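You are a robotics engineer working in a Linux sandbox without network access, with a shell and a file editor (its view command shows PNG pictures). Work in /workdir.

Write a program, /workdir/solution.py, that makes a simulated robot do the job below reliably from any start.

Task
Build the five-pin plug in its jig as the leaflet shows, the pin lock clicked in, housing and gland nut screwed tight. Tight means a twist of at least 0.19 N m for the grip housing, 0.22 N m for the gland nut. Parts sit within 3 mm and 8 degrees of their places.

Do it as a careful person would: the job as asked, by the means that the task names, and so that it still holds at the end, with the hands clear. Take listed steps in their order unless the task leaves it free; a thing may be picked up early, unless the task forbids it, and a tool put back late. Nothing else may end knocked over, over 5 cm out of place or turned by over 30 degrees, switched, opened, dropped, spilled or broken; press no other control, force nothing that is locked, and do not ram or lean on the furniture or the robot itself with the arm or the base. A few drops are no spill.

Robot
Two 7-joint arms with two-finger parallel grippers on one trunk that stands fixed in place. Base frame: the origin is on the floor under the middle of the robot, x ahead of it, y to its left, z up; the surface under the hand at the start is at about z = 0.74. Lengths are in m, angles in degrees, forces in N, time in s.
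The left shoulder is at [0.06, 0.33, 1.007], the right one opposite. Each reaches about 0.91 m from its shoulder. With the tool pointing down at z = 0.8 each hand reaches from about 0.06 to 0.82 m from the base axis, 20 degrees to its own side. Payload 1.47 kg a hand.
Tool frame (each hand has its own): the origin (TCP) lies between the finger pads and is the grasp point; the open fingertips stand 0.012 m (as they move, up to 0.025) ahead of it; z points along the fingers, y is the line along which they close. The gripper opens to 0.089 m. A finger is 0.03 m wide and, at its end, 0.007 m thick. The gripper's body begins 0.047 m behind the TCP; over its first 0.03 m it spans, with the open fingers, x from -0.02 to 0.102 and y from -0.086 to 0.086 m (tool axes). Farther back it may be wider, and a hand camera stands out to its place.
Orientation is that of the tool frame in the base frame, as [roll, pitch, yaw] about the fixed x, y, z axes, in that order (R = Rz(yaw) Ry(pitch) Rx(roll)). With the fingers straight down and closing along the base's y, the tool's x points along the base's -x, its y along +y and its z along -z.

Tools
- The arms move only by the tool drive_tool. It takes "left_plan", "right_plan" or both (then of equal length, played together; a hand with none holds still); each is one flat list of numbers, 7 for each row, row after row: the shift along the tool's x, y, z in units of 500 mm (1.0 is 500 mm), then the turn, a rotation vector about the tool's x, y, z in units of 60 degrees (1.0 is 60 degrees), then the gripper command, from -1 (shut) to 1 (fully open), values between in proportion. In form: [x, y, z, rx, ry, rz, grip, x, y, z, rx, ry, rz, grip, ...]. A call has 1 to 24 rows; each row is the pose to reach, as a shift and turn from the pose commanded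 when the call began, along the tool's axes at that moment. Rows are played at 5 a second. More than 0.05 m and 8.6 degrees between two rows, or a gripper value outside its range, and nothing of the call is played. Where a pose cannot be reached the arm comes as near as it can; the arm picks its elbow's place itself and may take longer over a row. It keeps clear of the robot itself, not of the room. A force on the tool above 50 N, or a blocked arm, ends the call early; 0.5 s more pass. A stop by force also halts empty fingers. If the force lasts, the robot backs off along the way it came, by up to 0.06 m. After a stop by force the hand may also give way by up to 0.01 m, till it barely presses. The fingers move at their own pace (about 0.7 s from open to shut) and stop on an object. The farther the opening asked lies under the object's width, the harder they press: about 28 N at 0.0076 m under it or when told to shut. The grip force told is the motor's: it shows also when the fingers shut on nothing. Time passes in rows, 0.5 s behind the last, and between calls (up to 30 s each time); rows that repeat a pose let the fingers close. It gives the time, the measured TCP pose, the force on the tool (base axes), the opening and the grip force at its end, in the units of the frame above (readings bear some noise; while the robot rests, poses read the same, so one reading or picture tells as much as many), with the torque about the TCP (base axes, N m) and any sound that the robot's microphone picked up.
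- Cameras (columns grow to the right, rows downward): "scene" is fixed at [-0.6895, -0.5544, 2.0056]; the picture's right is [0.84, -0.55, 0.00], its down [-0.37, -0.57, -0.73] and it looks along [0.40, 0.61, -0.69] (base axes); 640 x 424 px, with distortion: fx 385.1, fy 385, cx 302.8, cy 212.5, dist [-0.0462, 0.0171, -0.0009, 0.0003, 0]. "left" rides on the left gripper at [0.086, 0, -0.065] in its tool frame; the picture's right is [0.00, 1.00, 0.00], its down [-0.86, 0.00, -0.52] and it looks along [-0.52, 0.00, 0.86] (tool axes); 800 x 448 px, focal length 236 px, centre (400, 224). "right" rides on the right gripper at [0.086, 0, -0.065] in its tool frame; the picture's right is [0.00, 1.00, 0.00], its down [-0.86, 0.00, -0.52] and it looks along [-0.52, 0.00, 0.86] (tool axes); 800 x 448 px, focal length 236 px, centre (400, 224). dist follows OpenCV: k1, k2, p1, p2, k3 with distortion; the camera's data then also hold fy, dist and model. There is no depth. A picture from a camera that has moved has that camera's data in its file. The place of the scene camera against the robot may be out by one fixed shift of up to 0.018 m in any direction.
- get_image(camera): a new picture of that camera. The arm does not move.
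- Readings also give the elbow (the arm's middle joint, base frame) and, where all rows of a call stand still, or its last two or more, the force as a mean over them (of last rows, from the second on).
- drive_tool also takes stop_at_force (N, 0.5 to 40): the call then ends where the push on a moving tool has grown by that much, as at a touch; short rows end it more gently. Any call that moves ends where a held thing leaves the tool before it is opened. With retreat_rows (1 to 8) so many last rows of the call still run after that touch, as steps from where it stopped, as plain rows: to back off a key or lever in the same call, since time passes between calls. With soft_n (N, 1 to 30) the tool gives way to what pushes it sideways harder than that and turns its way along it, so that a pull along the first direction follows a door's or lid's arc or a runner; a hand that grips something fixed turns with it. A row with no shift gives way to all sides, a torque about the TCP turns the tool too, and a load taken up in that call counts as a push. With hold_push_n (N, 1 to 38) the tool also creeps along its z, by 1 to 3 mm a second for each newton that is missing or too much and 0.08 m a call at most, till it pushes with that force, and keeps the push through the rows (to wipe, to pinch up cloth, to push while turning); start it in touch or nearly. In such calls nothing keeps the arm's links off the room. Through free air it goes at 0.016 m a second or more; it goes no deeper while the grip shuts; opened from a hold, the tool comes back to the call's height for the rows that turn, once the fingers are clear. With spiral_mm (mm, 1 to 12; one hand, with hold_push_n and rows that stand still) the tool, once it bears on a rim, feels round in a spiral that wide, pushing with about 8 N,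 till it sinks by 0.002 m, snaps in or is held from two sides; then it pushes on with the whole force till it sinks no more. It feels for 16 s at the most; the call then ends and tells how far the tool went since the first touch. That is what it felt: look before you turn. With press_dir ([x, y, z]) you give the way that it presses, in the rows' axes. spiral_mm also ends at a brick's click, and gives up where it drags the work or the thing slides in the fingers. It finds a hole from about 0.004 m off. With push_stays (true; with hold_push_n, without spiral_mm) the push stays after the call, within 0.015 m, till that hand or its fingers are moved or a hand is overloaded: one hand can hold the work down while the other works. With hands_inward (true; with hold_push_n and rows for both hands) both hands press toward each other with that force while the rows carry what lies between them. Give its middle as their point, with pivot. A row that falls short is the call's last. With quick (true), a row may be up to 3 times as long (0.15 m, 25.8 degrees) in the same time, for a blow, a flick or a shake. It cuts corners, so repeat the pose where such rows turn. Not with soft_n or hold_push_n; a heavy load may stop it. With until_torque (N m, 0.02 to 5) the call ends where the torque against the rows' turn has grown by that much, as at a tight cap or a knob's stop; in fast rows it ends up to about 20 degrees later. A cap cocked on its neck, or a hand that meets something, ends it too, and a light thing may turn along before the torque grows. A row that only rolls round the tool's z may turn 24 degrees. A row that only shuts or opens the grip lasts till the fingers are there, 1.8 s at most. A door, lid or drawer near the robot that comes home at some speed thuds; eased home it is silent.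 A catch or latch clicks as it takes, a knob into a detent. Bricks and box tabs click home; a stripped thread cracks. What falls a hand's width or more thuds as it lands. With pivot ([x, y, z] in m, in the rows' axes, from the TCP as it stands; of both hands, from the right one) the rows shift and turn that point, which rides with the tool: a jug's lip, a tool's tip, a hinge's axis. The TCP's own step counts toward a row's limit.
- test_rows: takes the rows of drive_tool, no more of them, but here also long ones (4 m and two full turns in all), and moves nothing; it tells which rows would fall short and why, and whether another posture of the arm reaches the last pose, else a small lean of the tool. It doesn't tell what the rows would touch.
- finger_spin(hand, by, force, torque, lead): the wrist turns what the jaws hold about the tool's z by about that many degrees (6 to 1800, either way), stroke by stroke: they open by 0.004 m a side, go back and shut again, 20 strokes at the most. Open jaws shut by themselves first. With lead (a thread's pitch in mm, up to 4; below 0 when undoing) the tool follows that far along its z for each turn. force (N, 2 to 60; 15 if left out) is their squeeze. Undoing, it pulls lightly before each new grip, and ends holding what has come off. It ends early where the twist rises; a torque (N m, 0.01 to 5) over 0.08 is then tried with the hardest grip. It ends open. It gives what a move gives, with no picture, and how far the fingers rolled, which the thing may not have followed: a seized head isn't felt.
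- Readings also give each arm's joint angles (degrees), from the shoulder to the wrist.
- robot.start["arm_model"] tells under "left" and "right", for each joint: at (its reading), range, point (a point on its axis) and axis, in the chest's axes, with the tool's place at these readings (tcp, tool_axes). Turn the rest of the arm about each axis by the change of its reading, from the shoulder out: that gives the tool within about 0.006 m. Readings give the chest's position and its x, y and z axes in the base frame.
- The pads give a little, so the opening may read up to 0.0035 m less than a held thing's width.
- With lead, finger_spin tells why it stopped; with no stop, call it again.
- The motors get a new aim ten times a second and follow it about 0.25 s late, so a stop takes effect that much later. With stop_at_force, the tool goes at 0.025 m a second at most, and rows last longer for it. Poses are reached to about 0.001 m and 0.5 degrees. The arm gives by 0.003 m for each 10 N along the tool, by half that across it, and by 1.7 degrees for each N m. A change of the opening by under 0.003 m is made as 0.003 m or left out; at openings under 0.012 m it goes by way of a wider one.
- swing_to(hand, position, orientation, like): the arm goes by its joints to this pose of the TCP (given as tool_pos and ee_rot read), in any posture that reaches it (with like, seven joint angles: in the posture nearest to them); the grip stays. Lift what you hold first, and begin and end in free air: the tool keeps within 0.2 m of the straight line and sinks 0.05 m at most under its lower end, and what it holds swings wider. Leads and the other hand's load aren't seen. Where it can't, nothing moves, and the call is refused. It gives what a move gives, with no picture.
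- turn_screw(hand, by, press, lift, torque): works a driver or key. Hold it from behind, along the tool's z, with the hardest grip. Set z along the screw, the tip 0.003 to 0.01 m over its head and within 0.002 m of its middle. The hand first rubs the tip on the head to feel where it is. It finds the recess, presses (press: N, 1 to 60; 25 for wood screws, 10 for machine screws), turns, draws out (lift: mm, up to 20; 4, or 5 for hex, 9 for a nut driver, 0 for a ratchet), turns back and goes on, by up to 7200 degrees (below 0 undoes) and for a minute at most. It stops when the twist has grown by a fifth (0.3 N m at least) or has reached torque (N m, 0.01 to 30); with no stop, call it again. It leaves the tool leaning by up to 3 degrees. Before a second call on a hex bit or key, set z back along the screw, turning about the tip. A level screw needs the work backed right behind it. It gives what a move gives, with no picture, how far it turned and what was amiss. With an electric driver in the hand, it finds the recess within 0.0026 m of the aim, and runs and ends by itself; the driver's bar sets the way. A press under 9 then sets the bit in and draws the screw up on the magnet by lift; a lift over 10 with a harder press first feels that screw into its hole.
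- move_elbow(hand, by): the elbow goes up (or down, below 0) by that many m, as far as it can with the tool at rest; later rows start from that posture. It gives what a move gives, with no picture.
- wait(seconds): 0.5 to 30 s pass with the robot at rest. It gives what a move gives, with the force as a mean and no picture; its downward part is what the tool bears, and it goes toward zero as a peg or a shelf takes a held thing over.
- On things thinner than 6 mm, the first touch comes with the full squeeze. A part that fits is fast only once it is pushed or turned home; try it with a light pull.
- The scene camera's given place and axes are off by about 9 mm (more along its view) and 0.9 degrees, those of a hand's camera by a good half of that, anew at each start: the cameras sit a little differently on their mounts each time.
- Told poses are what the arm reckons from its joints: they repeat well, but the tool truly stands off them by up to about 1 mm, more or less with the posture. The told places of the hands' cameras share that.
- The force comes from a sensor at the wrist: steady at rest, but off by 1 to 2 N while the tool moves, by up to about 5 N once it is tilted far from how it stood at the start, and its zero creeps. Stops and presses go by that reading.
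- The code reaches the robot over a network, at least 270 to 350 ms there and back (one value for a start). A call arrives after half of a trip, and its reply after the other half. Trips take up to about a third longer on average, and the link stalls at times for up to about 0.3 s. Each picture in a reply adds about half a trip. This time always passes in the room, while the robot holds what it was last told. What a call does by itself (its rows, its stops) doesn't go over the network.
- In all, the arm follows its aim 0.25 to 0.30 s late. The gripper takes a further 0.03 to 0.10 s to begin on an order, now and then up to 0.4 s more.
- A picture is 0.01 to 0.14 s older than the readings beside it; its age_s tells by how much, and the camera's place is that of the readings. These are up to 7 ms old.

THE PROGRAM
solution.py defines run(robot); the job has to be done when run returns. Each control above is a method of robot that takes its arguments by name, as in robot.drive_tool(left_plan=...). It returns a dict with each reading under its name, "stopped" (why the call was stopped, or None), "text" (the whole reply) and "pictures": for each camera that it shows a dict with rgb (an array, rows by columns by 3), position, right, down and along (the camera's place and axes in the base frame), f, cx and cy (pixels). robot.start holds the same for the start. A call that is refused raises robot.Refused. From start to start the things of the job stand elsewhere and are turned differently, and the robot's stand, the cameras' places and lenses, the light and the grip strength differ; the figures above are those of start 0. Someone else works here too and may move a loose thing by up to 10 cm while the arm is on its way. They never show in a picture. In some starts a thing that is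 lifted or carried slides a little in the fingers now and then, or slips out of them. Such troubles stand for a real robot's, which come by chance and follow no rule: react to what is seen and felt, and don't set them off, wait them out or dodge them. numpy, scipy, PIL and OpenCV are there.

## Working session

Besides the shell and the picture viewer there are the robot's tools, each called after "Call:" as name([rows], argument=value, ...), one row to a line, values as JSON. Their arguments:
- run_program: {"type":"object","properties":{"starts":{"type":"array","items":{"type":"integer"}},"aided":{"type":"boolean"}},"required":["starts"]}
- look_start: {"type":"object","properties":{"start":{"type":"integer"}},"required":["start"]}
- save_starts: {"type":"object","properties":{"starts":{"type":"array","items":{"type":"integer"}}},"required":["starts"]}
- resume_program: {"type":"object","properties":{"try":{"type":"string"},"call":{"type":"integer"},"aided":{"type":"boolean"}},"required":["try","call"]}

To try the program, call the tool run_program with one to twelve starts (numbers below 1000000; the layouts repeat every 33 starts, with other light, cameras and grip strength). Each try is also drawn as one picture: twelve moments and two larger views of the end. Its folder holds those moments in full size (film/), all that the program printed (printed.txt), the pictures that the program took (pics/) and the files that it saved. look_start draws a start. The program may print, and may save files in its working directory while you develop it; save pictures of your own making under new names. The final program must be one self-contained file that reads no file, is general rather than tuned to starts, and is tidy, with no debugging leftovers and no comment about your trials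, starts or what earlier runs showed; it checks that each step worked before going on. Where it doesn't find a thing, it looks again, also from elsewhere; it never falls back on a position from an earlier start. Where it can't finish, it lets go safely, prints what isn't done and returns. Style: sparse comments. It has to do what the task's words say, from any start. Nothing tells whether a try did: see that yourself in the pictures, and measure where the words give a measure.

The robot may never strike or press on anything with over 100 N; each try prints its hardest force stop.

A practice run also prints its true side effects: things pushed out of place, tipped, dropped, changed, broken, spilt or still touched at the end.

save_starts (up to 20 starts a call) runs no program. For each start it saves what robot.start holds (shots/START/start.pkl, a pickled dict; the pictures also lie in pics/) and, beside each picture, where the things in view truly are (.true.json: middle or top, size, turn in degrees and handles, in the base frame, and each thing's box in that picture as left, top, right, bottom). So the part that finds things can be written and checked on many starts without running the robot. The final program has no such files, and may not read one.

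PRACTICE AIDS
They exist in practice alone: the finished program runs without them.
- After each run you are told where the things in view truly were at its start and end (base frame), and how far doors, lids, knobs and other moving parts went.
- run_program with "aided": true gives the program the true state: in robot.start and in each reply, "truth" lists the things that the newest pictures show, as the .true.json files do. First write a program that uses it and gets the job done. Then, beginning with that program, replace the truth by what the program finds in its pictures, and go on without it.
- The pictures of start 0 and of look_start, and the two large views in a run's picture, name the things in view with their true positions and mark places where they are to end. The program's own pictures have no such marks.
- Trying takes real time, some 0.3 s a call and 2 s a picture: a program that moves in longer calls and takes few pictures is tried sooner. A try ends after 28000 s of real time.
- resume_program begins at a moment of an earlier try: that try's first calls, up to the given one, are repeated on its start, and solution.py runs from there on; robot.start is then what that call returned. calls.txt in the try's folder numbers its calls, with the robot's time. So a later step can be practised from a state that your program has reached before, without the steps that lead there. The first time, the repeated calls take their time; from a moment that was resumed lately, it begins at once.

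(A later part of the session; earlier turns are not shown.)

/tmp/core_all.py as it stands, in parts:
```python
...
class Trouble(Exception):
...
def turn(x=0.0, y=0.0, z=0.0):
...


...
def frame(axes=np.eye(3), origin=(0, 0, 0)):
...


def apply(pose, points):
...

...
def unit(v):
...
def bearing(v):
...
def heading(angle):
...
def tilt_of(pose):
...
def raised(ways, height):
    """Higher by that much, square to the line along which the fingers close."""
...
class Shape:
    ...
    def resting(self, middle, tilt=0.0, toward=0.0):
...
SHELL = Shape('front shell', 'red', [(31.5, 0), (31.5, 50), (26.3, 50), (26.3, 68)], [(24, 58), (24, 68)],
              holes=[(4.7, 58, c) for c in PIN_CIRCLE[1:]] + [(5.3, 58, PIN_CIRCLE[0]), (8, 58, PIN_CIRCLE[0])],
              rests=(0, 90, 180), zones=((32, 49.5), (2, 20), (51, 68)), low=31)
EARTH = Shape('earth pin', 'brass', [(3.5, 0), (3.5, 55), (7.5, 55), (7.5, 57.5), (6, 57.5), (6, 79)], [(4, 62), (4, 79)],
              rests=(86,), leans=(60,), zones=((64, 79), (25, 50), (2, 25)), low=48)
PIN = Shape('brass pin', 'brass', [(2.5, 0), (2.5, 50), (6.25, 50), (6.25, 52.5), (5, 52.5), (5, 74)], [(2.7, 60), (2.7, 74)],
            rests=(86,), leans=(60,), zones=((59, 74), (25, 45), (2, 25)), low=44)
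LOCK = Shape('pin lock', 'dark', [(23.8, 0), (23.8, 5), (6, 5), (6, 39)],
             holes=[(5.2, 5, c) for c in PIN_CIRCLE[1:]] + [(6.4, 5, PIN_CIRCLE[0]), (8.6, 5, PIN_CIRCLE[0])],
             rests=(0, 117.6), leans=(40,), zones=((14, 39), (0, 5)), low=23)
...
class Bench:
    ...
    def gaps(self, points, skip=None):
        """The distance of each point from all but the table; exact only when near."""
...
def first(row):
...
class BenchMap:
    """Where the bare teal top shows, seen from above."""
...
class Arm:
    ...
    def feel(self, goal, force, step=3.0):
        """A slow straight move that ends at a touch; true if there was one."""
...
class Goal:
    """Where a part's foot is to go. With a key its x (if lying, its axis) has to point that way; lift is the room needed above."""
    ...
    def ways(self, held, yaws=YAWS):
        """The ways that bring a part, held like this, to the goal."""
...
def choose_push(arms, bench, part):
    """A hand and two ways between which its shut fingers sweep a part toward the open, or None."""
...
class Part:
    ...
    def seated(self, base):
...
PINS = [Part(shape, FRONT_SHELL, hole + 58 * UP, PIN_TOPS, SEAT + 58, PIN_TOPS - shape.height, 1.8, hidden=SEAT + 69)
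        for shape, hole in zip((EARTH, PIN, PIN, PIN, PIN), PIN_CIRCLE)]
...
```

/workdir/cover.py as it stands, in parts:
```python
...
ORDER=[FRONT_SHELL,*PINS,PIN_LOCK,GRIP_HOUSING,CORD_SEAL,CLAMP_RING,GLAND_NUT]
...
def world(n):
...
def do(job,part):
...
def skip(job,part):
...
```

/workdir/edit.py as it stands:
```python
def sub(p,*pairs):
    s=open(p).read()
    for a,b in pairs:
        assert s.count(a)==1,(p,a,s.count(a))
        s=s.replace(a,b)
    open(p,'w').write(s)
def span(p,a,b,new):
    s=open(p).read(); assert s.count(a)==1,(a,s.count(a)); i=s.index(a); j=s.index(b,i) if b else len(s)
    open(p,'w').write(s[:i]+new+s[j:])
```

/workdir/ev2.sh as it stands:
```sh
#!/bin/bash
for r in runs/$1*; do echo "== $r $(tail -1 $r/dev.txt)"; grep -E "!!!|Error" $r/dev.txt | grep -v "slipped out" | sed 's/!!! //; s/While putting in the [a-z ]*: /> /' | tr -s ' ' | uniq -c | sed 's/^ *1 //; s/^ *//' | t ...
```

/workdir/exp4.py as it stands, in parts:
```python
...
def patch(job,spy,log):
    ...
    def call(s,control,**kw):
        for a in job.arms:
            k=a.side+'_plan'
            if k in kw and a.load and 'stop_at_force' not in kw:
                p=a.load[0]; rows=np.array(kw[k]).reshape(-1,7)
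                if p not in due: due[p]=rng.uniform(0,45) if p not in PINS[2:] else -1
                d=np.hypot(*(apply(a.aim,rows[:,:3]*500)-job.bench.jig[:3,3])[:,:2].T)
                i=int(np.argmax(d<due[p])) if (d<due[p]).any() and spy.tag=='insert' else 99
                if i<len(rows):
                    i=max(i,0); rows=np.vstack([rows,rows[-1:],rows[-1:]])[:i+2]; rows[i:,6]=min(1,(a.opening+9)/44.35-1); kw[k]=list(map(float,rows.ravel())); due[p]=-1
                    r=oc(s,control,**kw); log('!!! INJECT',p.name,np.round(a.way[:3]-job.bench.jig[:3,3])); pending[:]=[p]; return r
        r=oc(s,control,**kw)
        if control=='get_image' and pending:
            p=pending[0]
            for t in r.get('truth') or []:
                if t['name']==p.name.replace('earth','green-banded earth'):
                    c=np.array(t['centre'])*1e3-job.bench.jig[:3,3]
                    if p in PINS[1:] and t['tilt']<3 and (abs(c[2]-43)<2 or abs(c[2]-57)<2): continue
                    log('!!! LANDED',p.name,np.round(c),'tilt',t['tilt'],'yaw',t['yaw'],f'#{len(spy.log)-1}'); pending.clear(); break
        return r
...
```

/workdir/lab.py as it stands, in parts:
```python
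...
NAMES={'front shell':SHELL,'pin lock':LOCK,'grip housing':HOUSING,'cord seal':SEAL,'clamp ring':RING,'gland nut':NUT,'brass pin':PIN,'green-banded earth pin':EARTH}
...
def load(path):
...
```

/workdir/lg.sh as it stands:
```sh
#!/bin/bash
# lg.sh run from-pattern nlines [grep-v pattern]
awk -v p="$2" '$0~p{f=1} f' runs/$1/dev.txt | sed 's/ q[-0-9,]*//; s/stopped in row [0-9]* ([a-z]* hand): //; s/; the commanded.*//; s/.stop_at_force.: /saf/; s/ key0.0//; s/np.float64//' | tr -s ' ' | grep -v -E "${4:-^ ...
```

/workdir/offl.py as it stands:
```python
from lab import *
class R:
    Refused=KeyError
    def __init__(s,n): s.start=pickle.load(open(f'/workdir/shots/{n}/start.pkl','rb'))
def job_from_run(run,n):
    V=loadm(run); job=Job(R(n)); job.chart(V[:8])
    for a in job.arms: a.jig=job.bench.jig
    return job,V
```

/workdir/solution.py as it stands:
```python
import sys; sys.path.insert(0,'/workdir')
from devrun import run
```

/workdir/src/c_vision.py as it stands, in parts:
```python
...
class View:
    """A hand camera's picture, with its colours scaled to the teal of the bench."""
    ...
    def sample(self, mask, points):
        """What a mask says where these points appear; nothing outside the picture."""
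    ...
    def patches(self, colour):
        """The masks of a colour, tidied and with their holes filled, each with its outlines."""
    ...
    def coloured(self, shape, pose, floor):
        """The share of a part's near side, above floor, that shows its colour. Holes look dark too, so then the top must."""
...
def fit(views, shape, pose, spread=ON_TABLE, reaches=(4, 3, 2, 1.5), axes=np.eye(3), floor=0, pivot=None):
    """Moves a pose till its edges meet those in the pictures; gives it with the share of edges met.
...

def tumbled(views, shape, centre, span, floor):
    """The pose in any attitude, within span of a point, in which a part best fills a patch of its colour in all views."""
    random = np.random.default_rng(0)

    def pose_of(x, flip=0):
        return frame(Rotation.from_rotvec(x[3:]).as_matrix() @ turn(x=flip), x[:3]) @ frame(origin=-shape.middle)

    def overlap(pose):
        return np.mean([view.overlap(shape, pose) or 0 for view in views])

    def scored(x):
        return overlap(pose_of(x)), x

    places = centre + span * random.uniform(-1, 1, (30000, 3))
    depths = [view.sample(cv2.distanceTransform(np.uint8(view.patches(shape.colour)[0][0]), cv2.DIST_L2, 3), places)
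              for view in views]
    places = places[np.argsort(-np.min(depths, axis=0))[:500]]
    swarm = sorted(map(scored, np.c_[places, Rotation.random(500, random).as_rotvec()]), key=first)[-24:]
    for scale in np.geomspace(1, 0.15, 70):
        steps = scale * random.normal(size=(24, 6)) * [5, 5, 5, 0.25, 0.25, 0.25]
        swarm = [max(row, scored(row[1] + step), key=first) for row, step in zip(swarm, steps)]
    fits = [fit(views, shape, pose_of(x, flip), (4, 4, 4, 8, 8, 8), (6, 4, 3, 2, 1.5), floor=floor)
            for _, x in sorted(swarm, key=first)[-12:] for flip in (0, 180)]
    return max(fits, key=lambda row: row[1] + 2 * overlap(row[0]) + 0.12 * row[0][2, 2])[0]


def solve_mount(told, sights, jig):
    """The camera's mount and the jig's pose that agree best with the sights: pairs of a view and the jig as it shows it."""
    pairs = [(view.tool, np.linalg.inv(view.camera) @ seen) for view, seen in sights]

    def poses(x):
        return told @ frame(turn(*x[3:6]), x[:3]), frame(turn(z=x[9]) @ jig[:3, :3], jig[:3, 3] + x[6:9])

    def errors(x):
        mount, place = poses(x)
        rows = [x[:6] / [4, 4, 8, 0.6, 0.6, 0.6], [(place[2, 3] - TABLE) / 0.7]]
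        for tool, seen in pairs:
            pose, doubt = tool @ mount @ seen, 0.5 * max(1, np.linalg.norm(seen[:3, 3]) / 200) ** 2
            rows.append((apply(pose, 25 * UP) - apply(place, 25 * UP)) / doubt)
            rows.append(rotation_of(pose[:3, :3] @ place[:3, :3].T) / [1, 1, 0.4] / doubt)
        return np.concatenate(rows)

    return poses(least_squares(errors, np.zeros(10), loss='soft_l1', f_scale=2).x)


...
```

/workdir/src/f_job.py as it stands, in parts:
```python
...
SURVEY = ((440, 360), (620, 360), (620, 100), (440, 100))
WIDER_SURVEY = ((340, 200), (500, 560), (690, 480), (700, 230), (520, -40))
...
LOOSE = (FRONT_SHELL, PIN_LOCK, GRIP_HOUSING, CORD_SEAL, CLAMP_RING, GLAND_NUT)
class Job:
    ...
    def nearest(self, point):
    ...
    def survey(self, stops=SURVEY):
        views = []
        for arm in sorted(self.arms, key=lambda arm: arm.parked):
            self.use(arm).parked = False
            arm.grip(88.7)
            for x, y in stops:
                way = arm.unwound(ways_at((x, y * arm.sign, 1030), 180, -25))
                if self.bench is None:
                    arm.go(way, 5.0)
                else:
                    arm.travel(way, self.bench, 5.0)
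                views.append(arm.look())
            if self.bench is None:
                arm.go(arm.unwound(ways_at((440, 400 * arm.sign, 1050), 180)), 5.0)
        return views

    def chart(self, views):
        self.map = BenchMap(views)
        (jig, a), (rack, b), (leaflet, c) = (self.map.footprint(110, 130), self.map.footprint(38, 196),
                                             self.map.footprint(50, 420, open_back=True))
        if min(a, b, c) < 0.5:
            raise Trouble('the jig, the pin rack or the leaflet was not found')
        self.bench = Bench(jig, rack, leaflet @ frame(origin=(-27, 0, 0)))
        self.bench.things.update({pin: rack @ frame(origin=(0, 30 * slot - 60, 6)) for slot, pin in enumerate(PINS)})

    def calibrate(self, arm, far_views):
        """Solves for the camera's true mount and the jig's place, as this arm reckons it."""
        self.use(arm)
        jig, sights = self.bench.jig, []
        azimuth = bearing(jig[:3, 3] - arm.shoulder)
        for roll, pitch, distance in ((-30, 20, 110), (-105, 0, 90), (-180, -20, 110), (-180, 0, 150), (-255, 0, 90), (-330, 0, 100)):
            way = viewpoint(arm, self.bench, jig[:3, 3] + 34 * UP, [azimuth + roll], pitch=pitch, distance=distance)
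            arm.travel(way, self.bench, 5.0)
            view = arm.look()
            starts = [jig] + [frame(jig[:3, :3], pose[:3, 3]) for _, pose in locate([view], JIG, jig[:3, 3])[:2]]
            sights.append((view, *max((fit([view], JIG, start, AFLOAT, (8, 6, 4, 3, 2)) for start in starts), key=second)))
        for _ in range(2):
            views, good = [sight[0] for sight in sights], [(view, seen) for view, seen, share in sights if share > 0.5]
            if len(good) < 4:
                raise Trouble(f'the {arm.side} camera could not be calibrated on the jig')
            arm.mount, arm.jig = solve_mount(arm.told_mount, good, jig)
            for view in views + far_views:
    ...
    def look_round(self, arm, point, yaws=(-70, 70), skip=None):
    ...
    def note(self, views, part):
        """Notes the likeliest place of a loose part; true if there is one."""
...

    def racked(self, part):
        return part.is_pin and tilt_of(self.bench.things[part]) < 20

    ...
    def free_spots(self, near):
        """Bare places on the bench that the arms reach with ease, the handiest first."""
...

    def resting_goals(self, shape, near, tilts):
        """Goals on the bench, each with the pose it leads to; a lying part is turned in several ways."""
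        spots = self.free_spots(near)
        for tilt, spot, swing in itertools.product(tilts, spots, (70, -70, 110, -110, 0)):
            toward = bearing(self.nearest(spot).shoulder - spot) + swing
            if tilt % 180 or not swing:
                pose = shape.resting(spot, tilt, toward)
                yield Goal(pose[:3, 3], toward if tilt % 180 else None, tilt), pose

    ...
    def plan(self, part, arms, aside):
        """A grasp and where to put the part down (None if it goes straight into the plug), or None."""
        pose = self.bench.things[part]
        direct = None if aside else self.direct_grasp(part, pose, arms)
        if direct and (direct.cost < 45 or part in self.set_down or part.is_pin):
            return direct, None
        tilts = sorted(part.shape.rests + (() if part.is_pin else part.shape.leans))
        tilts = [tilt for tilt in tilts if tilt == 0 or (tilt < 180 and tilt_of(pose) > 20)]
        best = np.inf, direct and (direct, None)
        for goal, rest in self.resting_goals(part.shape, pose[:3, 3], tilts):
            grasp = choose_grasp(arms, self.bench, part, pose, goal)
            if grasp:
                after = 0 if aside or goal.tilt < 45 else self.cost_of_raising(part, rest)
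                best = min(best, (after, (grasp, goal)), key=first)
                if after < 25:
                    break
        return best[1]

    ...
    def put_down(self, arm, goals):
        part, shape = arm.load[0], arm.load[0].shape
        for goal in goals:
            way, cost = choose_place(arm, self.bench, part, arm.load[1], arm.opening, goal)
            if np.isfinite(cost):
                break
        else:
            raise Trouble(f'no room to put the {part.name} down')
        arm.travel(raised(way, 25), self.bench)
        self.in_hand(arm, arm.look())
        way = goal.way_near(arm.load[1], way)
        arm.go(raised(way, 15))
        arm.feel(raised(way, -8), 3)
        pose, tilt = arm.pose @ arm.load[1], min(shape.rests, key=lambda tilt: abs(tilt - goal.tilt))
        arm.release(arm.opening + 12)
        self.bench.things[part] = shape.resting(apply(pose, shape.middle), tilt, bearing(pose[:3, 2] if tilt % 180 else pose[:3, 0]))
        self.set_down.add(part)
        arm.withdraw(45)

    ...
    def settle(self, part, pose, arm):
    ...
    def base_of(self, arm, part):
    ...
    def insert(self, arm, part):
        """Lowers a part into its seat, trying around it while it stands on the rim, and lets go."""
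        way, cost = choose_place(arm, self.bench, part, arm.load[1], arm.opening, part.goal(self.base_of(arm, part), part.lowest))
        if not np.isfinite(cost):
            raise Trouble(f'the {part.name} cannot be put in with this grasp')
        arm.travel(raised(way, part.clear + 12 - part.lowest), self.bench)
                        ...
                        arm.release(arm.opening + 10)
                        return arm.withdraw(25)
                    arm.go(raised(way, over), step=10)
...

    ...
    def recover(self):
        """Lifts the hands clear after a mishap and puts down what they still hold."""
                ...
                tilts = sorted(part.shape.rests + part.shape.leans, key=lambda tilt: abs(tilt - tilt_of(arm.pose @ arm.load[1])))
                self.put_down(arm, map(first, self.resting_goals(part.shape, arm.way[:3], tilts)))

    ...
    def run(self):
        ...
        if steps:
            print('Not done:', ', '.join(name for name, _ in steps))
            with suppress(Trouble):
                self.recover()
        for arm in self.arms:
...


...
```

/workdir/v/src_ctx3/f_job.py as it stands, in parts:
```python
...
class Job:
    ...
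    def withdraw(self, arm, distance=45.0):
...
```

View /workdir/v/m.png

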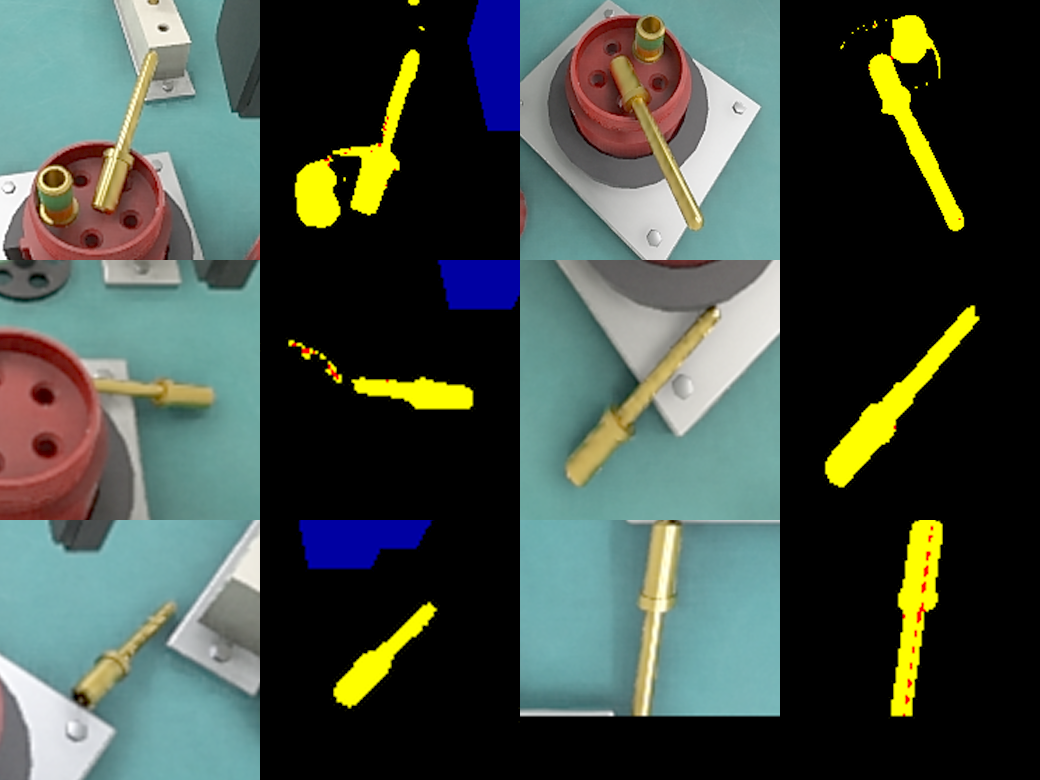

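```bash
cd /workdir; cat > /tmp/e4.py <<'EOF'
from edit import *
span('src/c_vision.py','def tumbled(','def solve_mount(','''def tumbled(views, shape, low, high, floor=0):
    """The pose in any attitude, within a box, in which a part best fills a patch of its colour in all views."""
    random = np.random.default_rng(0)

    def pose_of(x):
        axes = turn(z=bearing(x[3:])) @ turn(y=np.degrees(np.arccos(unit(x[3:])[2])))
        return frame(axes, x[:3] - axes @ shape.middle)

    def overlap(pose):
        return np.mean([view.overlap(shape, pose) or 0 for view in views])

    def scored(x):
        return overlap(pose_of(x)), x

    places = random.uniform(low, high, (100000, 3))
    masks = [np.uint8(view.patches(shape.colour)[0][0]) for view in views]
    depths = [view.sample(cv2.distanceTransform(mask, cv2.DIST_L2, 3), places) for view, mask in zip(views, masks)]
    places = places[np.argsort(-np.min(depths, axis=0))[:800]]
    swarm = sorted(map(scored, np.c_[places, unit(places - random.permutation(places) + 0.1)]), key=first)[-24:]
    for scale in np.geomspace(1, 0.1, 100):
        steps = scale * random.normal(size=(24, 6)) * [5, 5, 5, 0.25, 0.25, 0.25]
        swarm = [max(row, scored(row[1] + step), key=first) for row, step in zip(swarm, steps)]
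    starts = [pose_of(x * [1, 1, 1, way, way, way]) for _, x in sorted(swarm, key=first)[-12:] for way in (1, -1)]
    fits = [fit(views, shape, start, (4, 4, 4, 8, 8, 8), (6, 4, 3, 2, 1.5), floor=floor) for start in starts]
    return max(fits, key=lambda row: row[1] + 2 * overlap(row[0]) + 0.12 * row[0][2, 2])[0]


''')
EOF
PYTHONPATH=. python /tmp/e4.py
cat > t13.py <<'EOF'
from lab import *
C=pickle.load(open('v/tumbled.pkl','rb'))
def mk(d): v=View.__new__(View); v.__dict__=d; return v
for run,name,vs,t,home in C:
    views=[mk(d) for d in vs]; shape=NAMES[name]; t0=time.time(); tc=np.array(t['centre'])*1e3
    c=np.r_[home[:2,3],(774 if shape is SHELL else 834)+shape.radius]; span=np.array([55,55,30])
    if shape is PIN and t['centre'][2]<0.8: c=tc+[9,-7,5]; span=np.array([45,45,20])
    fl=776 if shape is SHELL else 818 if shape is LOCK else 0
    p,s=fit(views,shape,tumbled(views,shape,c-span,c+span,fl),(2,2,2,4,4,4),(2,1.5),floor=fl)
    print(run,name,t['tilt'],round(t['yaw']),f"{s:.2f} {[round(float(v.overlap(shape,p) or 0),2) for v in views]} c{min(v.coloured(shape,p,fl) for v in views):.2f} t{tilt_of(p):.0f} d{bearing(p[:3,2]):.0f}",apply(p,shape.middle)-tc,round(time.time()-t0))
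EOF
python t13.py
```

```text
028_start0 front shell 65 -79 0.65 [0.94, 0.96] c1.00 t65 d29 [ 1.7  -1.13 -0.98] 2
028_start5 front shell 27 -91 0.69 [0.89, 0.94] c1.00 t26 d-67 [2.18 0.38 0.63] 2
029_start12 front shell 55 -120 0.59 [0.94, 0.94] c1.00 t53 d-58 [ 1.76 -0.49 -0.78] 2
029_start17 front shell 60 -116 0.80 [0.96, 0.94] c1.00 t61 d-67 [1.77 0.29 0.11] 2
030_start16 front shell 79 -132 0.80 [0.97, 0.97] c1.00 t79 d-50 [ 0.54  0.51 -1.85] 2
030_start17 front shell 62 -115 0.80 [0.96, 0.94] c1.00 t62 d-65 [ 1.5   0.22 -0.23] 2
030_start18 front shell 79 -141 0.71 [0.96, 0.94] c1.00 t79 d-61 [ 1.12  0.63 -1.57] 2
030_start19 front shell 79 -96 0.64 [0.95, 0.88] c1.00 t79 d-76 [ 2.   -0.26  0.78] 2
030_start17 pin lock 0 -95 0.71 [0.74, 0.84] c0.93 t0 d-132 [-0.19 -0.14  1.09] 2
030_start17 brass pin 107 16 0.56 [0.55, 0.7] c1.00 t31 d-101 [ -4.77  -5.02 -15.16] 2
030_start18 brass pin 107 -93 0.66 [0.67, 0.85] c0.77 t110 d4 [ 0.53 -0.01  1.39] 2
028_start8 brass pin 78 -146 0.59 [0.78, 0.78] c0.68 t71 d-94 [-0.43  0.12 -5.16] 1
```

```bash
cd /workdir; cat > t15.py <<'EOF'
from lab import *
C=pickle.load(open('v/tumbled.pkl','rb'))
def mk(d): v=View.__new__(View); v.__dict__=d; return v
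run,name,vs,t,home=C[-3]
views=[mk(d) for d in vs]; shape=PIN; tc=np.array(t['centre'])*1e3; print(tc,home[:3,3])
best=max(((np.mean([v.overlap(PIN,frame(R,tc-R@PIN.middle)) or 0 for v in views]),a) for a in range(0,360,2) for R in [turn(z=a)@turn(y=107)]))
R=turn(z=best[1])@turn(y=107); p=frame(R,tc-R@PIN.middle); print(best,[v.overlap(PIN,p) for v in views],fit(views,PIN,p,(2,2,2,4,4,4),(2,1.5))[1])
e=PINS[0].seated(frame(home[:3,:3],home[:3,3]-home[:3,:3]@PINS[4].spot*[1,1,0]))
for k in range(1,5):
    e=PINS[0].seated(frame(home[:3,:3],home[:3,3]-home[:3,:3]@PINS[k].spot*[1,1,0]))
    if views[0].coloured(EARTH,e,821)>0.8 and views[1].coloured(EARTH,e,821)>0.8: break
print(k)
for hide in (0,1):
    if hide:
        for v in views: v.hide(EARTH,e); v.solids={}
    for c,span in ((np.r_[home[:2,3],840],np.array([55,55,30])),(np.r_[home[:2,3],825],np.array([55,55,20])),(np.r_[home[:2,3],800],np.array([75,75,55]))):
        q=tumbled(views,shape,c-span,c+span); print(hide,[round(float(v.overlap(shape,q) or 0),2) for v in views],round(tilt_of(q)),round(bearing(q[:3,2])),apply(q,PIN.middle)-tc)
EOF
python t15.py
```

```text
[648.  75. 825.] [625.44  34.96 760.  ]
(np.float64(0.8171851329688988), 242) [np.float64(0.8096885813148789), np.float64(0.8246816846229187)] 0.7323943661971831
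1
0 [0.66, 0.67] 53 -110 [ -6.36  -4.19 -24.33]
0 [0.59, 0.65] 17 -76 [-10.29 -12.63 -18.18]
0 [0.72, 0.73] 76 -115 [ -0.91   2.57 -11.55]
1 [0.76, 0.8] 125 -123 [-0.84 -4.47  9.85]
1 [0.81, 0.87] 111 -120 [-0.26 -0.24  1.97]
1 [0.8, 0.81] 105 -119 [0.7  1.96 1.14]
```

```bash
cd /workdir; cat > /tmp/e5.py <<'EOF'
from edit import *
span('src/f_job.py','        views = []\n        for stops in (SURVEY, WIDER_SURVEY):','    def racked(','''        views = []
        for stops in (SURVEY, WIDER_SURVEY):
            views += self.survey(stops)
            self.map = BenchMap(views)
            for other in LOOSE:
                if other is not part and other not in self.placed:
                    self.note(views, other)
            if self.note(views, part):
                break
        else:
            raise Trouble(f'the {part.name} was not found')
        skin = apply(self.bench.things[part], part.shape.skin)
        if self.bench.gaps(skin, part).min() < 3:
            middle = skin.mean(0)
            views = self.look_round(self.nearest(middle), middle, (-70, 0, 70), part)
            self.bench.things[part] = self.leaning(views, part, middle + 8 * UP, (40, 40, 12))

    def leaning(self, views, part, centre, span, floor=0):
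        """The pose of a part that leans on something, with its middle within span of the centre."""
        for view, pin in itertools.product(views, PINS if part.is_pin else ()):
            if pin is not part and pin in self.bench.things:
                view.hide(pin.shape, self.bench.things[pin])
        return tumbled(views, part.shape, centre - span, centre + span, floor)

    def on_plug(self, part, least=0.5):
        """Looks at a seat and notes its part as placed or as caught on the rim; false if it is not there."""
        shape, arm, things = part.shape, self.main, self.bench.things
        home = part.seated(self.base_of(arm, part))
        lifts = np.arange(0, 1 if part.is_pin else part.entry - part.home + 3, 4)
        top, things[part] = apply(home, UP * (shape.height - 5)), frame(origin=UP * lifts[-1]) @ home
        views = self.look_round(arm, top, skip=part)

        def judged(start, spread, reaches=(6, 4, 3, 2, 1.5), bonus=0.0):
            pose, share = fit(views, shape, start, spread, reaches, floor=part.hidden)
            coloured = min(view.coloured(shape, pose, part.hidden) for view in views)
            sunk = apply(home, shape.middle)[2] - apply(pose, shape.middle)[2]
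            return (share + bonus) * (share > least and coloured > 0.7 and sunk < 8), pose

        results = [judged(home, (1, 1, 1, 0.5, 0.5, 3), (3, 2, 1.5), 0.1)]
        results += [judged(frame(origin=UP * lift) @ home, (3, 3, 3, 4, 4, 5)) for lift in lifts]
        if max(map(first, results)) < 0.62:
            views += self.look_round(arm, top, (0,), part)
            centre = np.r_[home[:2, 3], part.entry + max(shape.radius, 20)]
            start = self.leaning(views, part, centre, (55, 55, 30), part.hidden)
            results.append(judged(start, (2, 2, 2, 4, 4, 4), (2, 1.5), -0.05))
        score, things[part] = max(results, key=first)
        off = np.linalg.norm((things[part] - home)[:3, 3] * [0.5, 0.5, 1])
        if not score:
            del things[part]
        elif off < part.slack and (part.is_pin or tilt_of(things[part]) < 5):
            self.settle(part, things[part], arm)
        return score > 0

''')
sub('src/f_job.py',('return arm.withdraw(25)','return arm.withdraw(40)'),
('''            with suppress(Trouble):
                self.recover()''','''            with suppress(Exception):
                self.recover()'''),
('''            with suppress(Trouble):
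                arm.park''','''            with suppress(Exception):
                arm.park'''),
("', '.join(name for name, _ in steps))","', '.join(dict.fromkeys(map(first, steps))))"))
EOF
PYTHONPATH=. python /tmp/e5.py; python -c "import lab"
sed -i 's/if p not in PINS\[2:\] else -1/if p not in PINS[3:] else -1/' exp4.py
printf "import sys; sys.path.insert(0,'/workdir')\nfrom exp4 import run\n" > solution.py
```

```text
(no output)
```

Call:
run_program(starts=[19,17], aided=true)

```text
start 19: the program ran to its end; ended at 2368 s after 922 calls; force stops 0; side effects: none; picture: runs/034_start19/film.png
truly, at the start (base frame, m): front shell middle [0.6, 0.139, 0.774], turned -104.0 degrees; brass pin middle [0.7, 0.27, 0.783], turned -90.0 degrees; brass pin middle [0.7, 0.24, 0.783], turned -90.0 degrees; green-banded earth pin middle [0.7, 0.21, 0.785], turned -90.0 degrees; brass pin middle [0.7, 0.18, 0.783], turned -90.0 degrees; brass pin middle [0.7, 0.15, 0.783], turned -90.0 degrees; cord seal middle [0.502, -0.055, 0.75], turned 177.0 degrees; clamp ring middle [0.409, -0.321, 0.747], turned 45.0 degrees; pin lock middle [0.485, -0.253, 0.76], turned -16.0 degrees; grip housing middle [0.666, -0.25, 0.766], turned 166.0 degrees; gland nut middle [0.643, -0.126, 0.756], turned 18.0 degrees; two-way adapter middle [0.568, 0.871, 0.749], turned 10.0 degrees
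truly, at the end (base frame, m): front shell middle [0.628, 0.0, 0.786], turned -90.0 degrees; brass pin middle [0.625, 0.014, 0.797], turned -92.0 degrees; brass pin middle [0.643, 0.009, 0.797], turned -75.0 degrees; green-banded earth pin middle [0.615, 0.0, 0.795], turned -76.0 degrees; brass pin middle [0.655, 0.005, 0.823], turned -49.0 degrees; brass pin middle [0.636, 0.016, 0.821], turned 34.0 degrees; cord seal middle [0.46, -0.16, 0.75], turned 167.0 degrees; clamp ring middle [0.409, -0.321, 0.747], turned 45.0 degrees; pin lock middle [0.48, 0.061, 0.76], turned -36.0 degrees; grip housing middle [0.666, -0.25, 0.766], turned 166.0 degrees; gland nut middle [0.643, -0.126, 0.756], turned 18.0 degrees

start 17: the program ran to its end; ended at 1873 s after 914 calls; force stops 0; side effects: none; picture: runs/034_start17/film.png
truly, at the start (base frame, m): front shell middle [0.535, 0.274, 0.774], turned -95.0 degrees; brass pin middle [0.7, 0.32, 0.783], turned -90.0 degrees; brass pin middle [0.7, 0.29, 0.783], turned -90.0 degrees; green-banded earth pin middle [0.7, 0.26, 0.785], turned -90.0 degrees; brass pin middle [0.7, 0.23, 0.783], turned -90.0 degrees; brass pin middle [0.7, 0.2, 0.783], turned -90.0 degrees; cord seal middle [0.568, -0.073, 0.75], turned 145.0 degrees; clamp ring middle [0.594, -0.305, 0.747], turned 132.0 degrees; pin lock middle [0.465, -0.052, 0.76], turned -152.0 degrees; grip housing middle [0.642, -0.199, 0.766], turned 49.0 degrees; gland nut middle [0.726, 0.028, 0.756], turned 3.0 degrees
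truly, at the end (base frame, m): front shell middle [0.628, 0.05, 0.786], turned -91.0 degrees; brass pin middle [0.626, 0.065, 0.797], turned -107.0 degrees; brass pin middle [0.643, 0.059, 0.797], turned -74.0 degrees; green-banded earth pin middle [0.615, 0.05, 0.795], turned -29.0 degrees; brass pin middle [0.652, 0.059, 0.823], turned -30.0 degrees; brass pin middle [0.625, 0.036, 0.797], turned -28.0 degrees; cord seal middle [0.568, -0.073, 0.75], turned 145.0 degrees; clamp ring middle [0.594, -0.305, 0.747], turned 132.0 degrees; pin lock middle [0.482, 0.041, 0.76], turned -59.0 degrees; grip housing middle [0.642, -0.199, 0.766], turned 49.0 degrees; gland nut middle [0.726, 0.028, 0.756], turned 3.0 degrees; scrap tray middle [0.64, -0.63, 0.755], turned -90.0 degrees
```

```bash
cd /workdir; ./ev2.sh 034
```

```text
== runs/034_start17 real 1769
front shell [ 1. -0. 99.];→[-1. -7. 57.] tilt 65 yaw -128.0 #24
brass pin [ -4. -14. 220.];→[92. 77. 5.] tilt 86 yaw 48.0 #42
brass pin [ 12. -9. 189.];→[27. 13. 84.] tilt 105 yaw -49.0 #65;5 > the brass pin cannot be reached;GAVE UP putting in the brass pin
pin lock [ 0. -1. 183.];→[-160. -217. 14.] tilt 118 yaw -98.0 #97;5 > the pin lock does not go in;GAVE UP putting in the pin lock;Not done: putting in the pin lock, clicking the pin lock in, putting in the grip housing, tightening the grip housing, putting in 

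== runs/034_start19 real 2150
front shell [ 0. -0. 97.];→[ -1. -11. 57.] tilt 55 yaw -101.0 #24
brass pin [ -4. -14. 190.];→[18. 24. 84.] tilt 105 yaw 12.0 #42;5 > the brass pin cannot be reached;GAVE UP putting in the brass pin
brass pin [ 13. -8. 191.];→[24. -0. 83.] tilt 102 yaw -56.0 #64;3 > the brass pin cannot be reached
pin lock [ 0. 1. 154.];→[-73. -73. 14.] tilt 118 yaw -3.0 #91;> the right arm does not reach its goal;4 > the pin lock does not go in;GAVE UP putting in the pin lock;Not done: putting in the pin lock, clicking the pin lock in, putting in the grip housing, tigh
```

```bash
cd /workdir; ./lg.sh 034_start19 'INJECT brass pin' 40 'colour|  \. t|^ \. t' | grep -v "fit brass pin v3.*share 0\.[0-4]" | awk '/fit brass pin v3/{l=$0;next} {if(l)print l; l=""; print}' | cut -c1-180; echo; grep -n "grasp brass" runs/034_start19/dev.txt | head -12 | cut -c1-170
```

```text
!!! INJECT brass pin [ -4. -14. 190.]
!!! While putting in the brass pin: the brass pin slipped out of the fingers
 > t333.8 recover 
 > t335.3 put_in =========== brass pin
 > t335.3 on_plug brass pin
!!! LANDED brass pin [18. 24. 84.] tilt 105 yaw 12.0 #42
 fit brass pin v2 #43 share 0.40 at [626.2 -13.5 761.5] moved [0.3 0.5 1.5] tilt 0.1 x-179.5 err[-21.8 -36.5 -25.5] key84.2 truetilt 105
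 fit brass pin v2 #43 share 0.40 at [626.3 -14.6 762.4] moved [0.5 0.1 2.4] tilt 1.0 x-179.4 err[-21.6 -36.9 -24.6] key69.6 truetilt 105
 fit brass pin v3 #44 share 0.61 at [666. 52.6 834.7] moved [0.2 0.2 0.1] tilt 104.9 x62.3 err[-0.4 -1.1 1.2] key-132.9 truetilt 105
 > ONPLUG brass pin True NOT PLACED
 > t356.6 make_room 
 fit brass pin v1 #45 share 0.60 at [666.4 52.6 834.1] moved [-0. 0.3 -0.8] tilt 105.1 x61.3 err[-0.4 -0.8 0.5] key-133.9 truetilt 105
!!! While putting in the brass pin: the brass pin cannot be reached
 > t398.8 recover 
 > t431.6 put_in =========== brass pin
 > t431.6 on_plug brass pin

336:    grasp brass pin: ('left', array([ 701. ,  149. ,  829.5, -270. ,    0. ,    0. ]), np.float64(5.2), array([626., -15., 793.]), 0.0) 0.3s
343:    grasp brass pin: ('left', array([ 701. ,  149. ,  829.5, -270. ,    0. ,    0. ]), np.float64(5.2), array([626., -15., 793.]), 0.0) 0.2s
620:    grasp brass pin: ('left', array([ 700.5,  179. ,  829.5, -190. ,    0. ,    0. ]), np.float64(0.1), array([643.,  -9., 793.]), 0.0) 0.1s
625:    grasp brass pin: ('left', array([ 700.5,  179. ,  829.5, -190. ,    0. ,    0. ]), np.float64(0.1), array([643.,  -9., 793.]), 0.0) 0.1s
804:    grasp brass pin: ('left', array([ 701. ,  239. ,  829.5, -270. ,    0. ,    0. ]), np.float64(6.4), array([643.,   9., 793.]), 0.0) 0.3s
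811:    grasp brass pin: ('left', array([ 701. ,  239. ,  829.5, -270. ,    0. ,    0. ]), np.float64(6.4), array([643.,   9., 793.]), 0.0) 0.3s
845:    grasp brass pin: ('left', array([ 700.5,  268. ,  829.5, -190. ,    0. ,    0. ]), np.float64(0.3), array([626.,  14., 793.]), 0.0) 0.1s
852:    grasp brass pin: ('left', array([ 700.5,  268. ,  829.5, -190. ,    0. ,    0. ]), np.float64(0.3), array([626.,  14., 793.]), 0.0) 0.2s
```

```bash
cd /workdir; cat > /tmp/e6.py <<'EOF'
from edit import *
sub('src/f_job.py',
('''    def resting_goals(self, shape, near, tilts):
        """Goals on the bench, each with the pose it leads to; a lying part is turned in several ways."""
        spots = self.free_spots(near)
''','''    def resting_goals(self, part, near, tilts):
        """Goals on the bench, each with the pose it leads to; fingertips may reach past a pin and land first."""
        spots = self.free_spots(near)
'''),
('''                pose = shape.resting(spot, tilt, toward)
                yield Goal(pose[:3, 3], toward''','''                pose = part.shape.resting(spot, tilt, toward)
                yield Goal(pose[:3, 3] + 11 * UP * part.is_pin, toward'''),
('self.resting_goals(part.shape, pose[:3, 3], tilts)','self.resting_goals(part, pose[:3, 3], tilts)'),
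('self.resting_goals(part.shape, arm.way[:3], tilts)','self.resting_goals(part, arm.way[:3], tilts)'),
('arm.feel(raised(way, -8), 3)','arm.feel(raised(way, -8 - 11 * part.is_pin), 3)'))
EOF
PYTHONPATH=. python /tmp/e6.py; sed -n 1,45p cover2.py
```

```text
from cover import *
rng=np.random.default_rng(int(sys.argv[1])); N=int(sys.argv[2]); bad=0
for it in range(N):
    n=int(rng.integers(33)); job=world(n); k=rng.choice([0,1,3,5,6,7,7,8,9,10]); part=ORDER[k]
    for p in ORDER[:k]: skip(job,p)
    if part not in job.bench.things: continue
    o=job.bench.things.pop(part); c=apply(o,part.shape.middle); drop=part.is_pin or rng.random()<0.6
    while True:
        if drop: f=rng.random(); spot=c*f+(1-f)*job.bench.jig[:3,3]+np.r_[rng.normal(0,50,2),0]; tilt=rng.choice(part.shape.rests)
        else: spot=c+heading(rng.uniform(0,360))*rng.uniform(40,100); tilt=part.shape.rests[0]
        pose=part.shape.resting(spot,tilt,rng.uniform(0,360))
        if job.bench.clearance(ways_at(apply(pose,part.shape.skin)),np.zeros((1,3)))[0].min()>0.5 and spot[0]<800: break
    job.bench.things[part]=pose; t=time.time()
    ok,tr=do(job,part); bad+=not ok
    if not ok or time.time()-t>15: print(n,part.name,'drop' if drop else 'move',np.round(spot[:2]),'jig',job.bench.jig[:2,3],tilt,round(bearing(pose[:3,2])),ok,tr,round(time.time()-t),flush=True)
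print('bad',bad,'of',N)
```

```bash
cd /workdir; cat cover.py | head -70; cat > cover3.py <<'EOF'
from cover import *
rng=np.random.default_rng(int(sys.argv[1])); N=int(sys.argv[2]); bad=0
for it in range(N):
    n=int(rng.integers(33)); job=world(n); k=rng.choice([1,2,3,4,5]); part=ORDER[k]
    for p in ORDER[:k]: skip(job,p)
    o=job.bench.things.pop(part); j=job.bench.jig[:3,3]
    while True:
        a=rng.uniform(0,360); R=turn(z=a+180+rng.uniform(-25,25))@turn(y=105)
        if it%2: c=j+28*heading(a)+84*UP
        else:
            R=turn(z=a+180+rng.uniform(-45,45))@turn(y=rng.choice([72,78])) if it%4 else turn(z=a+rng.uniform(-45,45))@turn(y=107)
            c=j+rng.uniform(60,95)*heading(a)+rng.uniform(11,15)*UP
        pose=frame(R,c-R@part.shape.middle); g=job.bench.gaps(apply(pose,part.shape.skin))
        if it%2 or -1<g.min()<1.5: break
    job.bench.things[part]=pose; t=time.time()
    ok,tr=do(job,part); bad+=not ok
    print(n,part.name,'rim' if it%2 else 'plate',np.round(c-j),round(tilt_of(pose)),round(bearing(pose[:3,2])),ok,tr,round(time.time()-t),flush=True)
print('bad',bad,'of',N)
EOF
(timeout 500 python cover3.py 1 16 > v/c3a.txt 2>&1 &); timeout 500 python cover3.py 2 16 > v/c3b.txt 2>&1; sleep 15; cat v/c3a.txt v/c3b.txt | cut -c1-170
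```

```text
"""offline planner coverage"""
from offl import *
import types
ORDER=[FRONT_SHELL,*PINS,PIN_LOCK,GRIP_HOUSING,CORD_SEAL,CLAMP_RING,GLAND_NUT]
class FArm(Arm):
    way=property(lambda s:s._w.copy()); opening=property(lambda s:s._o)
    pose=property(lambda s:tool_frame(s._w) if hasattr(s,'_w') else np.eye(4))
    def go(s,g,*a,**k): s._w=np.array(g,float)
    def grip(s,o): s._o=o
    def park(s,bench=None):
        if not s.parked: s.travel(s.unwound(ways_at((360,580*s.sign,1050),180+40*s.sign)),bench); s.parked=True
def world(n):
    T=json.load(open(sorted(glob.glob(f'shots/{n}/pics/*scene*.true.json'))[0]))['things']
    for f in glob.glob(f'shots/{n}/pics/*.true.json'): T+=[t for t in json.load(open(f))['things'] if t['name'] not in [u['name'] for u in T]]
    D={t['name']:t for t in T}; job=Job(R(n)); job.arms=[FArm(job.link,s) for s in('left','right')]
    rack=frame(origin=np.r_[np.array(D['green-banded earth pin']['centre'][:2])*1e3,740]); jig=frame(origin=rack[:3,3]-[70,210,0])
    far=max(np.array(D[p.name]['centre'])[0]*1e3+p.shape.radius for p in LOOSE if p.name in D)
    if 'leaflet' in D: t=D['leaflet']; lf=frame(turn(z=t['yaw']+90),[t['centre'][0]*1e3-96,t['centre'][1]*1e3,740])
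    else: lf=frame(origin=[max(far+25,jig[0,3]+170),jig[1,3]-20,740])
    job.bench=Bench(jig,rack,lf)
    for a in job.arms: a.jig=jig; a._w=a.unwound(ways_at((360,580*a.sign,1050),180+40*a.sign)); a._o=88; a.parked=True
    m=BenchMap.__new__(BenchMap); x,y=np.meshgrid(np.arange(220,1060,4.),np.arange(-760,760,4.),indexing='ij'); m.grid=np.stack([x,y,0*x+740],-1)
    m.bare=((job.bench.clearance(ways_at(m.grid.reshape(-1,3)+3*UP),np.zeros((1,3)))[0].reshape(x.shape)>0)&(x>300)&(y>-560)&(x<lf[0,3]+50)).astype(np.float32); job.map=m
    for p,s in zip(PINS,(2,0,1,3,4)): job.bench.things[p]=rack@frame(origin=(0,30*s-60,6))
    for p in LOOSE:
        if p.name in D: job.bench.things[p]=true_pose(D[p.name])
    return job
def do(job,part):
    trail=[]
    def pick(p,grasp,aside):
        arm=job.use(grasp.arm); B=job.bench; pose=B.things[p]; arm.grip(max(opening_for(grasp.width),60))
        arm.travel(viewpoint(arm,B,apply(pose,grasp.taken),grasp.way[3]+np.array([-70,70]),p,distance=100),B)
        grasp,goal=job.plan(p,[arm],aside); arm.grip(opening_for(grasp.width)); arm.travel(raised(grasp.way,HOVER),B)
        arm.load=p,np.linalg.inv(tool_frame(grasp.way))@pose; arm.go(raised(grasp.way,45 if job.racked(p) else 30)); arm.grip(grasp.width); del B.things[p]
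        trail.append(f"{'' if p is part else p.name}{arm.side[0]}{grasp.way[4]:.0f}{'R%.0f'%grasp.way[5] if grasp.way[5] else ''}{'' if grasp.taken[2]==np.mean(p.shape.zone) else 'z'}")
        return arm,goal
    def put_down(arm,goals):
        p,held=arm.load; g=goals[0]; way,c=choose_place(arm,job.bench,p,held,arm.opening,g); assert np.isfinite(c)
        arm.travel(raised(way,25),job.bench); pose=tool_frame(way)@held; arm.load=None; arm.grip(arm.opening+12)
        job.bench.things[p]=p.shape.resting(apply(pose,p.shape.middle),g.tilt,bearing(pose[:3,2] if g.tilt else pose[:3,0])); job.set_down.add(p)
        arm.go(way-45*np.r_[tool_axes(*way[3:5])[:,2],0*way[3:]]); trail[-1]+=f'>{g.tilt:.0f}'
    def insert(arm,p):
        way,c=choose_place(arm,job.bench,p,arm.load[1],arm.opening,p.goal(job.base_of(arm,p),p.lowest)); assert np.isfinite(c)
        arm.travel(raised(way,p.clear+12-p.lowest),job.bench); arm.load=None; job.settle(p,p.seated(job.base_of(arm,p)),arm); trail[-1]+=f'@{way[4]:.0f}'
        arm.go(way-25*np.r_[tool_axes(*way[3:5])[:,2],0*way[3:]])
        arm.look=lambda:0; job.main.look=lambda:0; job.look_round(job.main,apply(job.bench.things[p],UP*(p.shape.height-5)),skip=p)
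    job.pick,job.put_down,job.insert=pick,put_down,insert
    try:
        for _ in range(6):
            if part in job.placed: return True,trail
            job.move(part) or job.make_room(part)
    except Trouble as e: trail.append(str(e))
    return False,trail
def skip(job,part):
    for a in job.arms: a.load=None
    job.settle(part,part.seated(job.base_of(job.main,part)),job.main)
    if part is GRIP_HOUSING: job.bench.things[part][2,3]=802
if __name__=='__main__':
  for n in eval(sys.argv[1]):
    job=world(n); out=[]; t=time.time()
    for p in ORDER:
        if p in job.bench.things:
            ok,tr=do(job,p)
            if not ok or len(tr)>2 or 'z' in ''.join(tr): out.append(f"{p.name} {'' if ok else 'FAIL'} {' '.join(tr)}")
        else: out.append(p.name+' unseen')
        skip(job,p)
    print(n,round(time.time()-t),out,flush=True)
Traceback (most recent call last):
  File "/workdir/cover3.py", line 16, in <module>
    ok,tr=do(job,part); bad+=not ok
          ~~^^^^^^^^^^
  File "/workdir/cover.py", line 51, in do
    job.move(part) or job.make_room(part)
    ~~~~~~~~^^^^^^
  File "/tmp/core_all.py", line 1412, in move
    self.on_plug(part, least=0.33)
    ~~~~~~~~~~~~^^^^^^^^^^^^^^^^^^
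  File "/tmp/core_all.py", line 1189, in on_plug
    results = [judged(home, (1, 1, 1, 0.5, 0.5, 3), (3, 2, 1.5), 0.1)]
               ~~~~~~^^^^^^^^^^^^^^^^^^^^^^^^^^^^^^^^^^^^^^^^^^^^^^^^
  File "/tmp/core_all.py", line 1184, in judged
    pose, share = fit(views, shape, start, spread, reaches, floor=part.hidden)
                  ~~~^^^^^^^^^^^^^^^^^^^^^^^^^^^^^^^^^^^^^^^^^^^^^^^^^^^^^^^^^
  File "/tmp/core_all.py", line 465, in fit
    edges = [view.measure(shape, pose, reach, floor) for view in views]
             ^^^^^^^^^^^^
AttributeError: 'int' object has no attribute 'measure'
Traceback (most recent call last):
  File "/workdir/cover3.py", line 16, in <module>
    ok,tr=do(job,part); bad+=not ok
          ~~^^^^^^^^^^
  File "/workdir/cover.py", line 51, in do
    job.move(part) or job.make_room(part)
    ~~~~~~~~^^^^^^
  File "/tmp/core_all.py", line 1412, in move
    self.on_plug(part, least=0.33)
    ~~~~~~~~~~~~^^^^^^^^^^^^^^^^^^
  File "/tmp/core_all.py", line 1189, in on_plug
    results = [judged(home, (1, 1, 1, 0.5, 0.5, 3), (3, 2, 1.5), 0.1)]
               ~~~~~~^^^^^^^^^^^^^^^^^^^^^^^^^^^^^^^^^^^^^^^^^^^^^^^^
  File "/tmp/core_all.py", line 1184, in judged
    pose, share = fit(views, shape, start, spread, reaches, floor=part.hidden)
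                  ~~~^^^^^^^^^^^^^^^^^^^^^^^^^^^^^^^^^^^^^^^^^^^^^^^^^^^^^^^^^
  File "/tmp/core_all.py", line 465, in fit
    edges = [view.measure(shape, pose, reach, floor) for view in views]
             ^^^^^^^^^^^^
AttributeError: 'int' object has no attribute 'measure'
```

```bash
cd /workdir; python - <<'EOF'
from edit import *
sub('cover.py',("    job.pick,job.put_down,job.insert=pick,put_down,insert\n","    job.pick,job.put_down,job.insert=pick,put_down,insert; job.on_plug=lambda *a,**k:True; job.inspect=lambda *a:True\n    for a in job.arms: a.look=lambda:0\n    def room(p):\n        trail.append('ROOM'); raise Trouble('push' if choose_push(job.arms,job.bench,p) else 'nopush')\n    job.make_room=room\n"))
EOF
(timeout 500 python cover3.py 1 16 > v/c3a.txt 2>&1 &); timeout 500 python cover3.py 2 16 > v/c3b.txt 2>&1; sleep 15; cat v/c3a.txt v/c3b.txt | cut -c1-170
```

```text
15 brass pin plate [ 54. -71.  13.] 107 -75 True ['r0R-8>86', 'r-60@26'] 7
22 brass pin rim [  1. -28.  84.] 105 73 True ['r-15z>86', 'l-60@26'] 8
17 brass pin plate [ 66. -51.  15.] 78 150 True ['r5R-25z>86', 'l-60@26'] 8
0 brass pin rim [ 21. -18.  84.] 105 147 True ['l-15z>86', 'r-35@51'] 7
27 brass pin plate [43. 72. 12.] 107 43 True ['l25>86', 'l-60@26'] 7
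8 brass pin rim [28.  1. 84.] 105 170 True ['r-15z>86', 'r-60@26'] 8
13 brass pin plate [67. 53. 14.] 72 -153 True ['l-15z>86', 'l-60@26'] 7
5 brass pin rim [ 19. -21.  84.] 105 139 True ['r-15z>86', 'r-50@36'] 8
2 brass pin plate [58. 60. 13.] 107 39 False ['ROOM', 'nopush'] 20
7 brass pin rim [ 15. -24.  84.] 105 134 True ['r15z>86', 'r-60@26'] 8
18 brass pin plate [-24.  82.  12.] 72 -108 True ['l25z>86', 'l-60@26'] 9
30 brass pin rim [ 3. 28. 84.] 105 -79 True ['r-15z>86', 'l-60@26'] 7
19 brass pin plate [ 76. -18.  13.] 107 11 True ['l-15>86', 'l-60@26'] 7
18 earth pin rim [11. 26. 84.] 105 -104 True ['l-15z>86', 'l-60@26'] 9
15 brass pin plate [  3. -79.  13.] 78 62 True ['r0z>86', 'r-60@26'] 10
9 brass pin rim [-25.  13.  84.] 105 -23 True ['r15z>86', 'r-60@26'] 9
bad 1 of 16
27 brass pin plate [ 62. -55.  13.] 107 -10 True ['l0>86', 'l-60@26'] 7
19 brass pin rim [-23. -16.  84.] 105 52 True ['l-15z>86', 'l-60@26'] 9
7 brass pin plate [-67.  58.  13.] 72 -14 True ['l-5z>86', 'r-60@26'] 8
19 brass pin rim [-23.  16.  84.] 105 -10 True ['l15z>86', 'l-60@26'] 7
12 brass pin plate [53. 77. 14.] 107 61 True ['l25R8z>86', 'l-60@26'] 7
3 brass pin rim [28. -5. 84.] 105 159 True ['r-15z>86', 'r-60@26'] 7
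6 brass pin plate [-38. -77.  15.] 78 101 True ['r0z>86', 'l-60@26'] 8
26 earth pin rim [ 9. 26. 84.] 105 -131 True ['r-15z>86', 'l-60@26'] 8
27 brass pin plate [-8. 70. 12.] 107 57 True ['l0>86', 'l-60@26'] 7
10 earth pin rim [ -2. -28.  84.] 105 70 True ['l15z>86', 'r-60@26'] 9
21 brass pin plate [-24.  71.  13.] 72 -106 True ['r5z>86', 'l-50@36'] 8
22 brass pin rim [-16.  23.  84.] 105 -56 True ['r-15z>86', 'l-60@26'] 8
1 earth pin plate [43. 72. 13.] 107 88 True ['l-15>86', 'l-60@26'] 7
6 brass pin rim [ -4. -28.  84.] 105 87 True ['l-15z>86', 'l-60@26'] 7
19 brass pin plate [-58.  65.  14.] 72 -82 True ['r5z>86', 'l-60@26'] 9
6 brass pin rim [-6. 27. 84.] 105 -69 True ['l10z>86', 'l-60@26'] 8
bad 0 of 16
```

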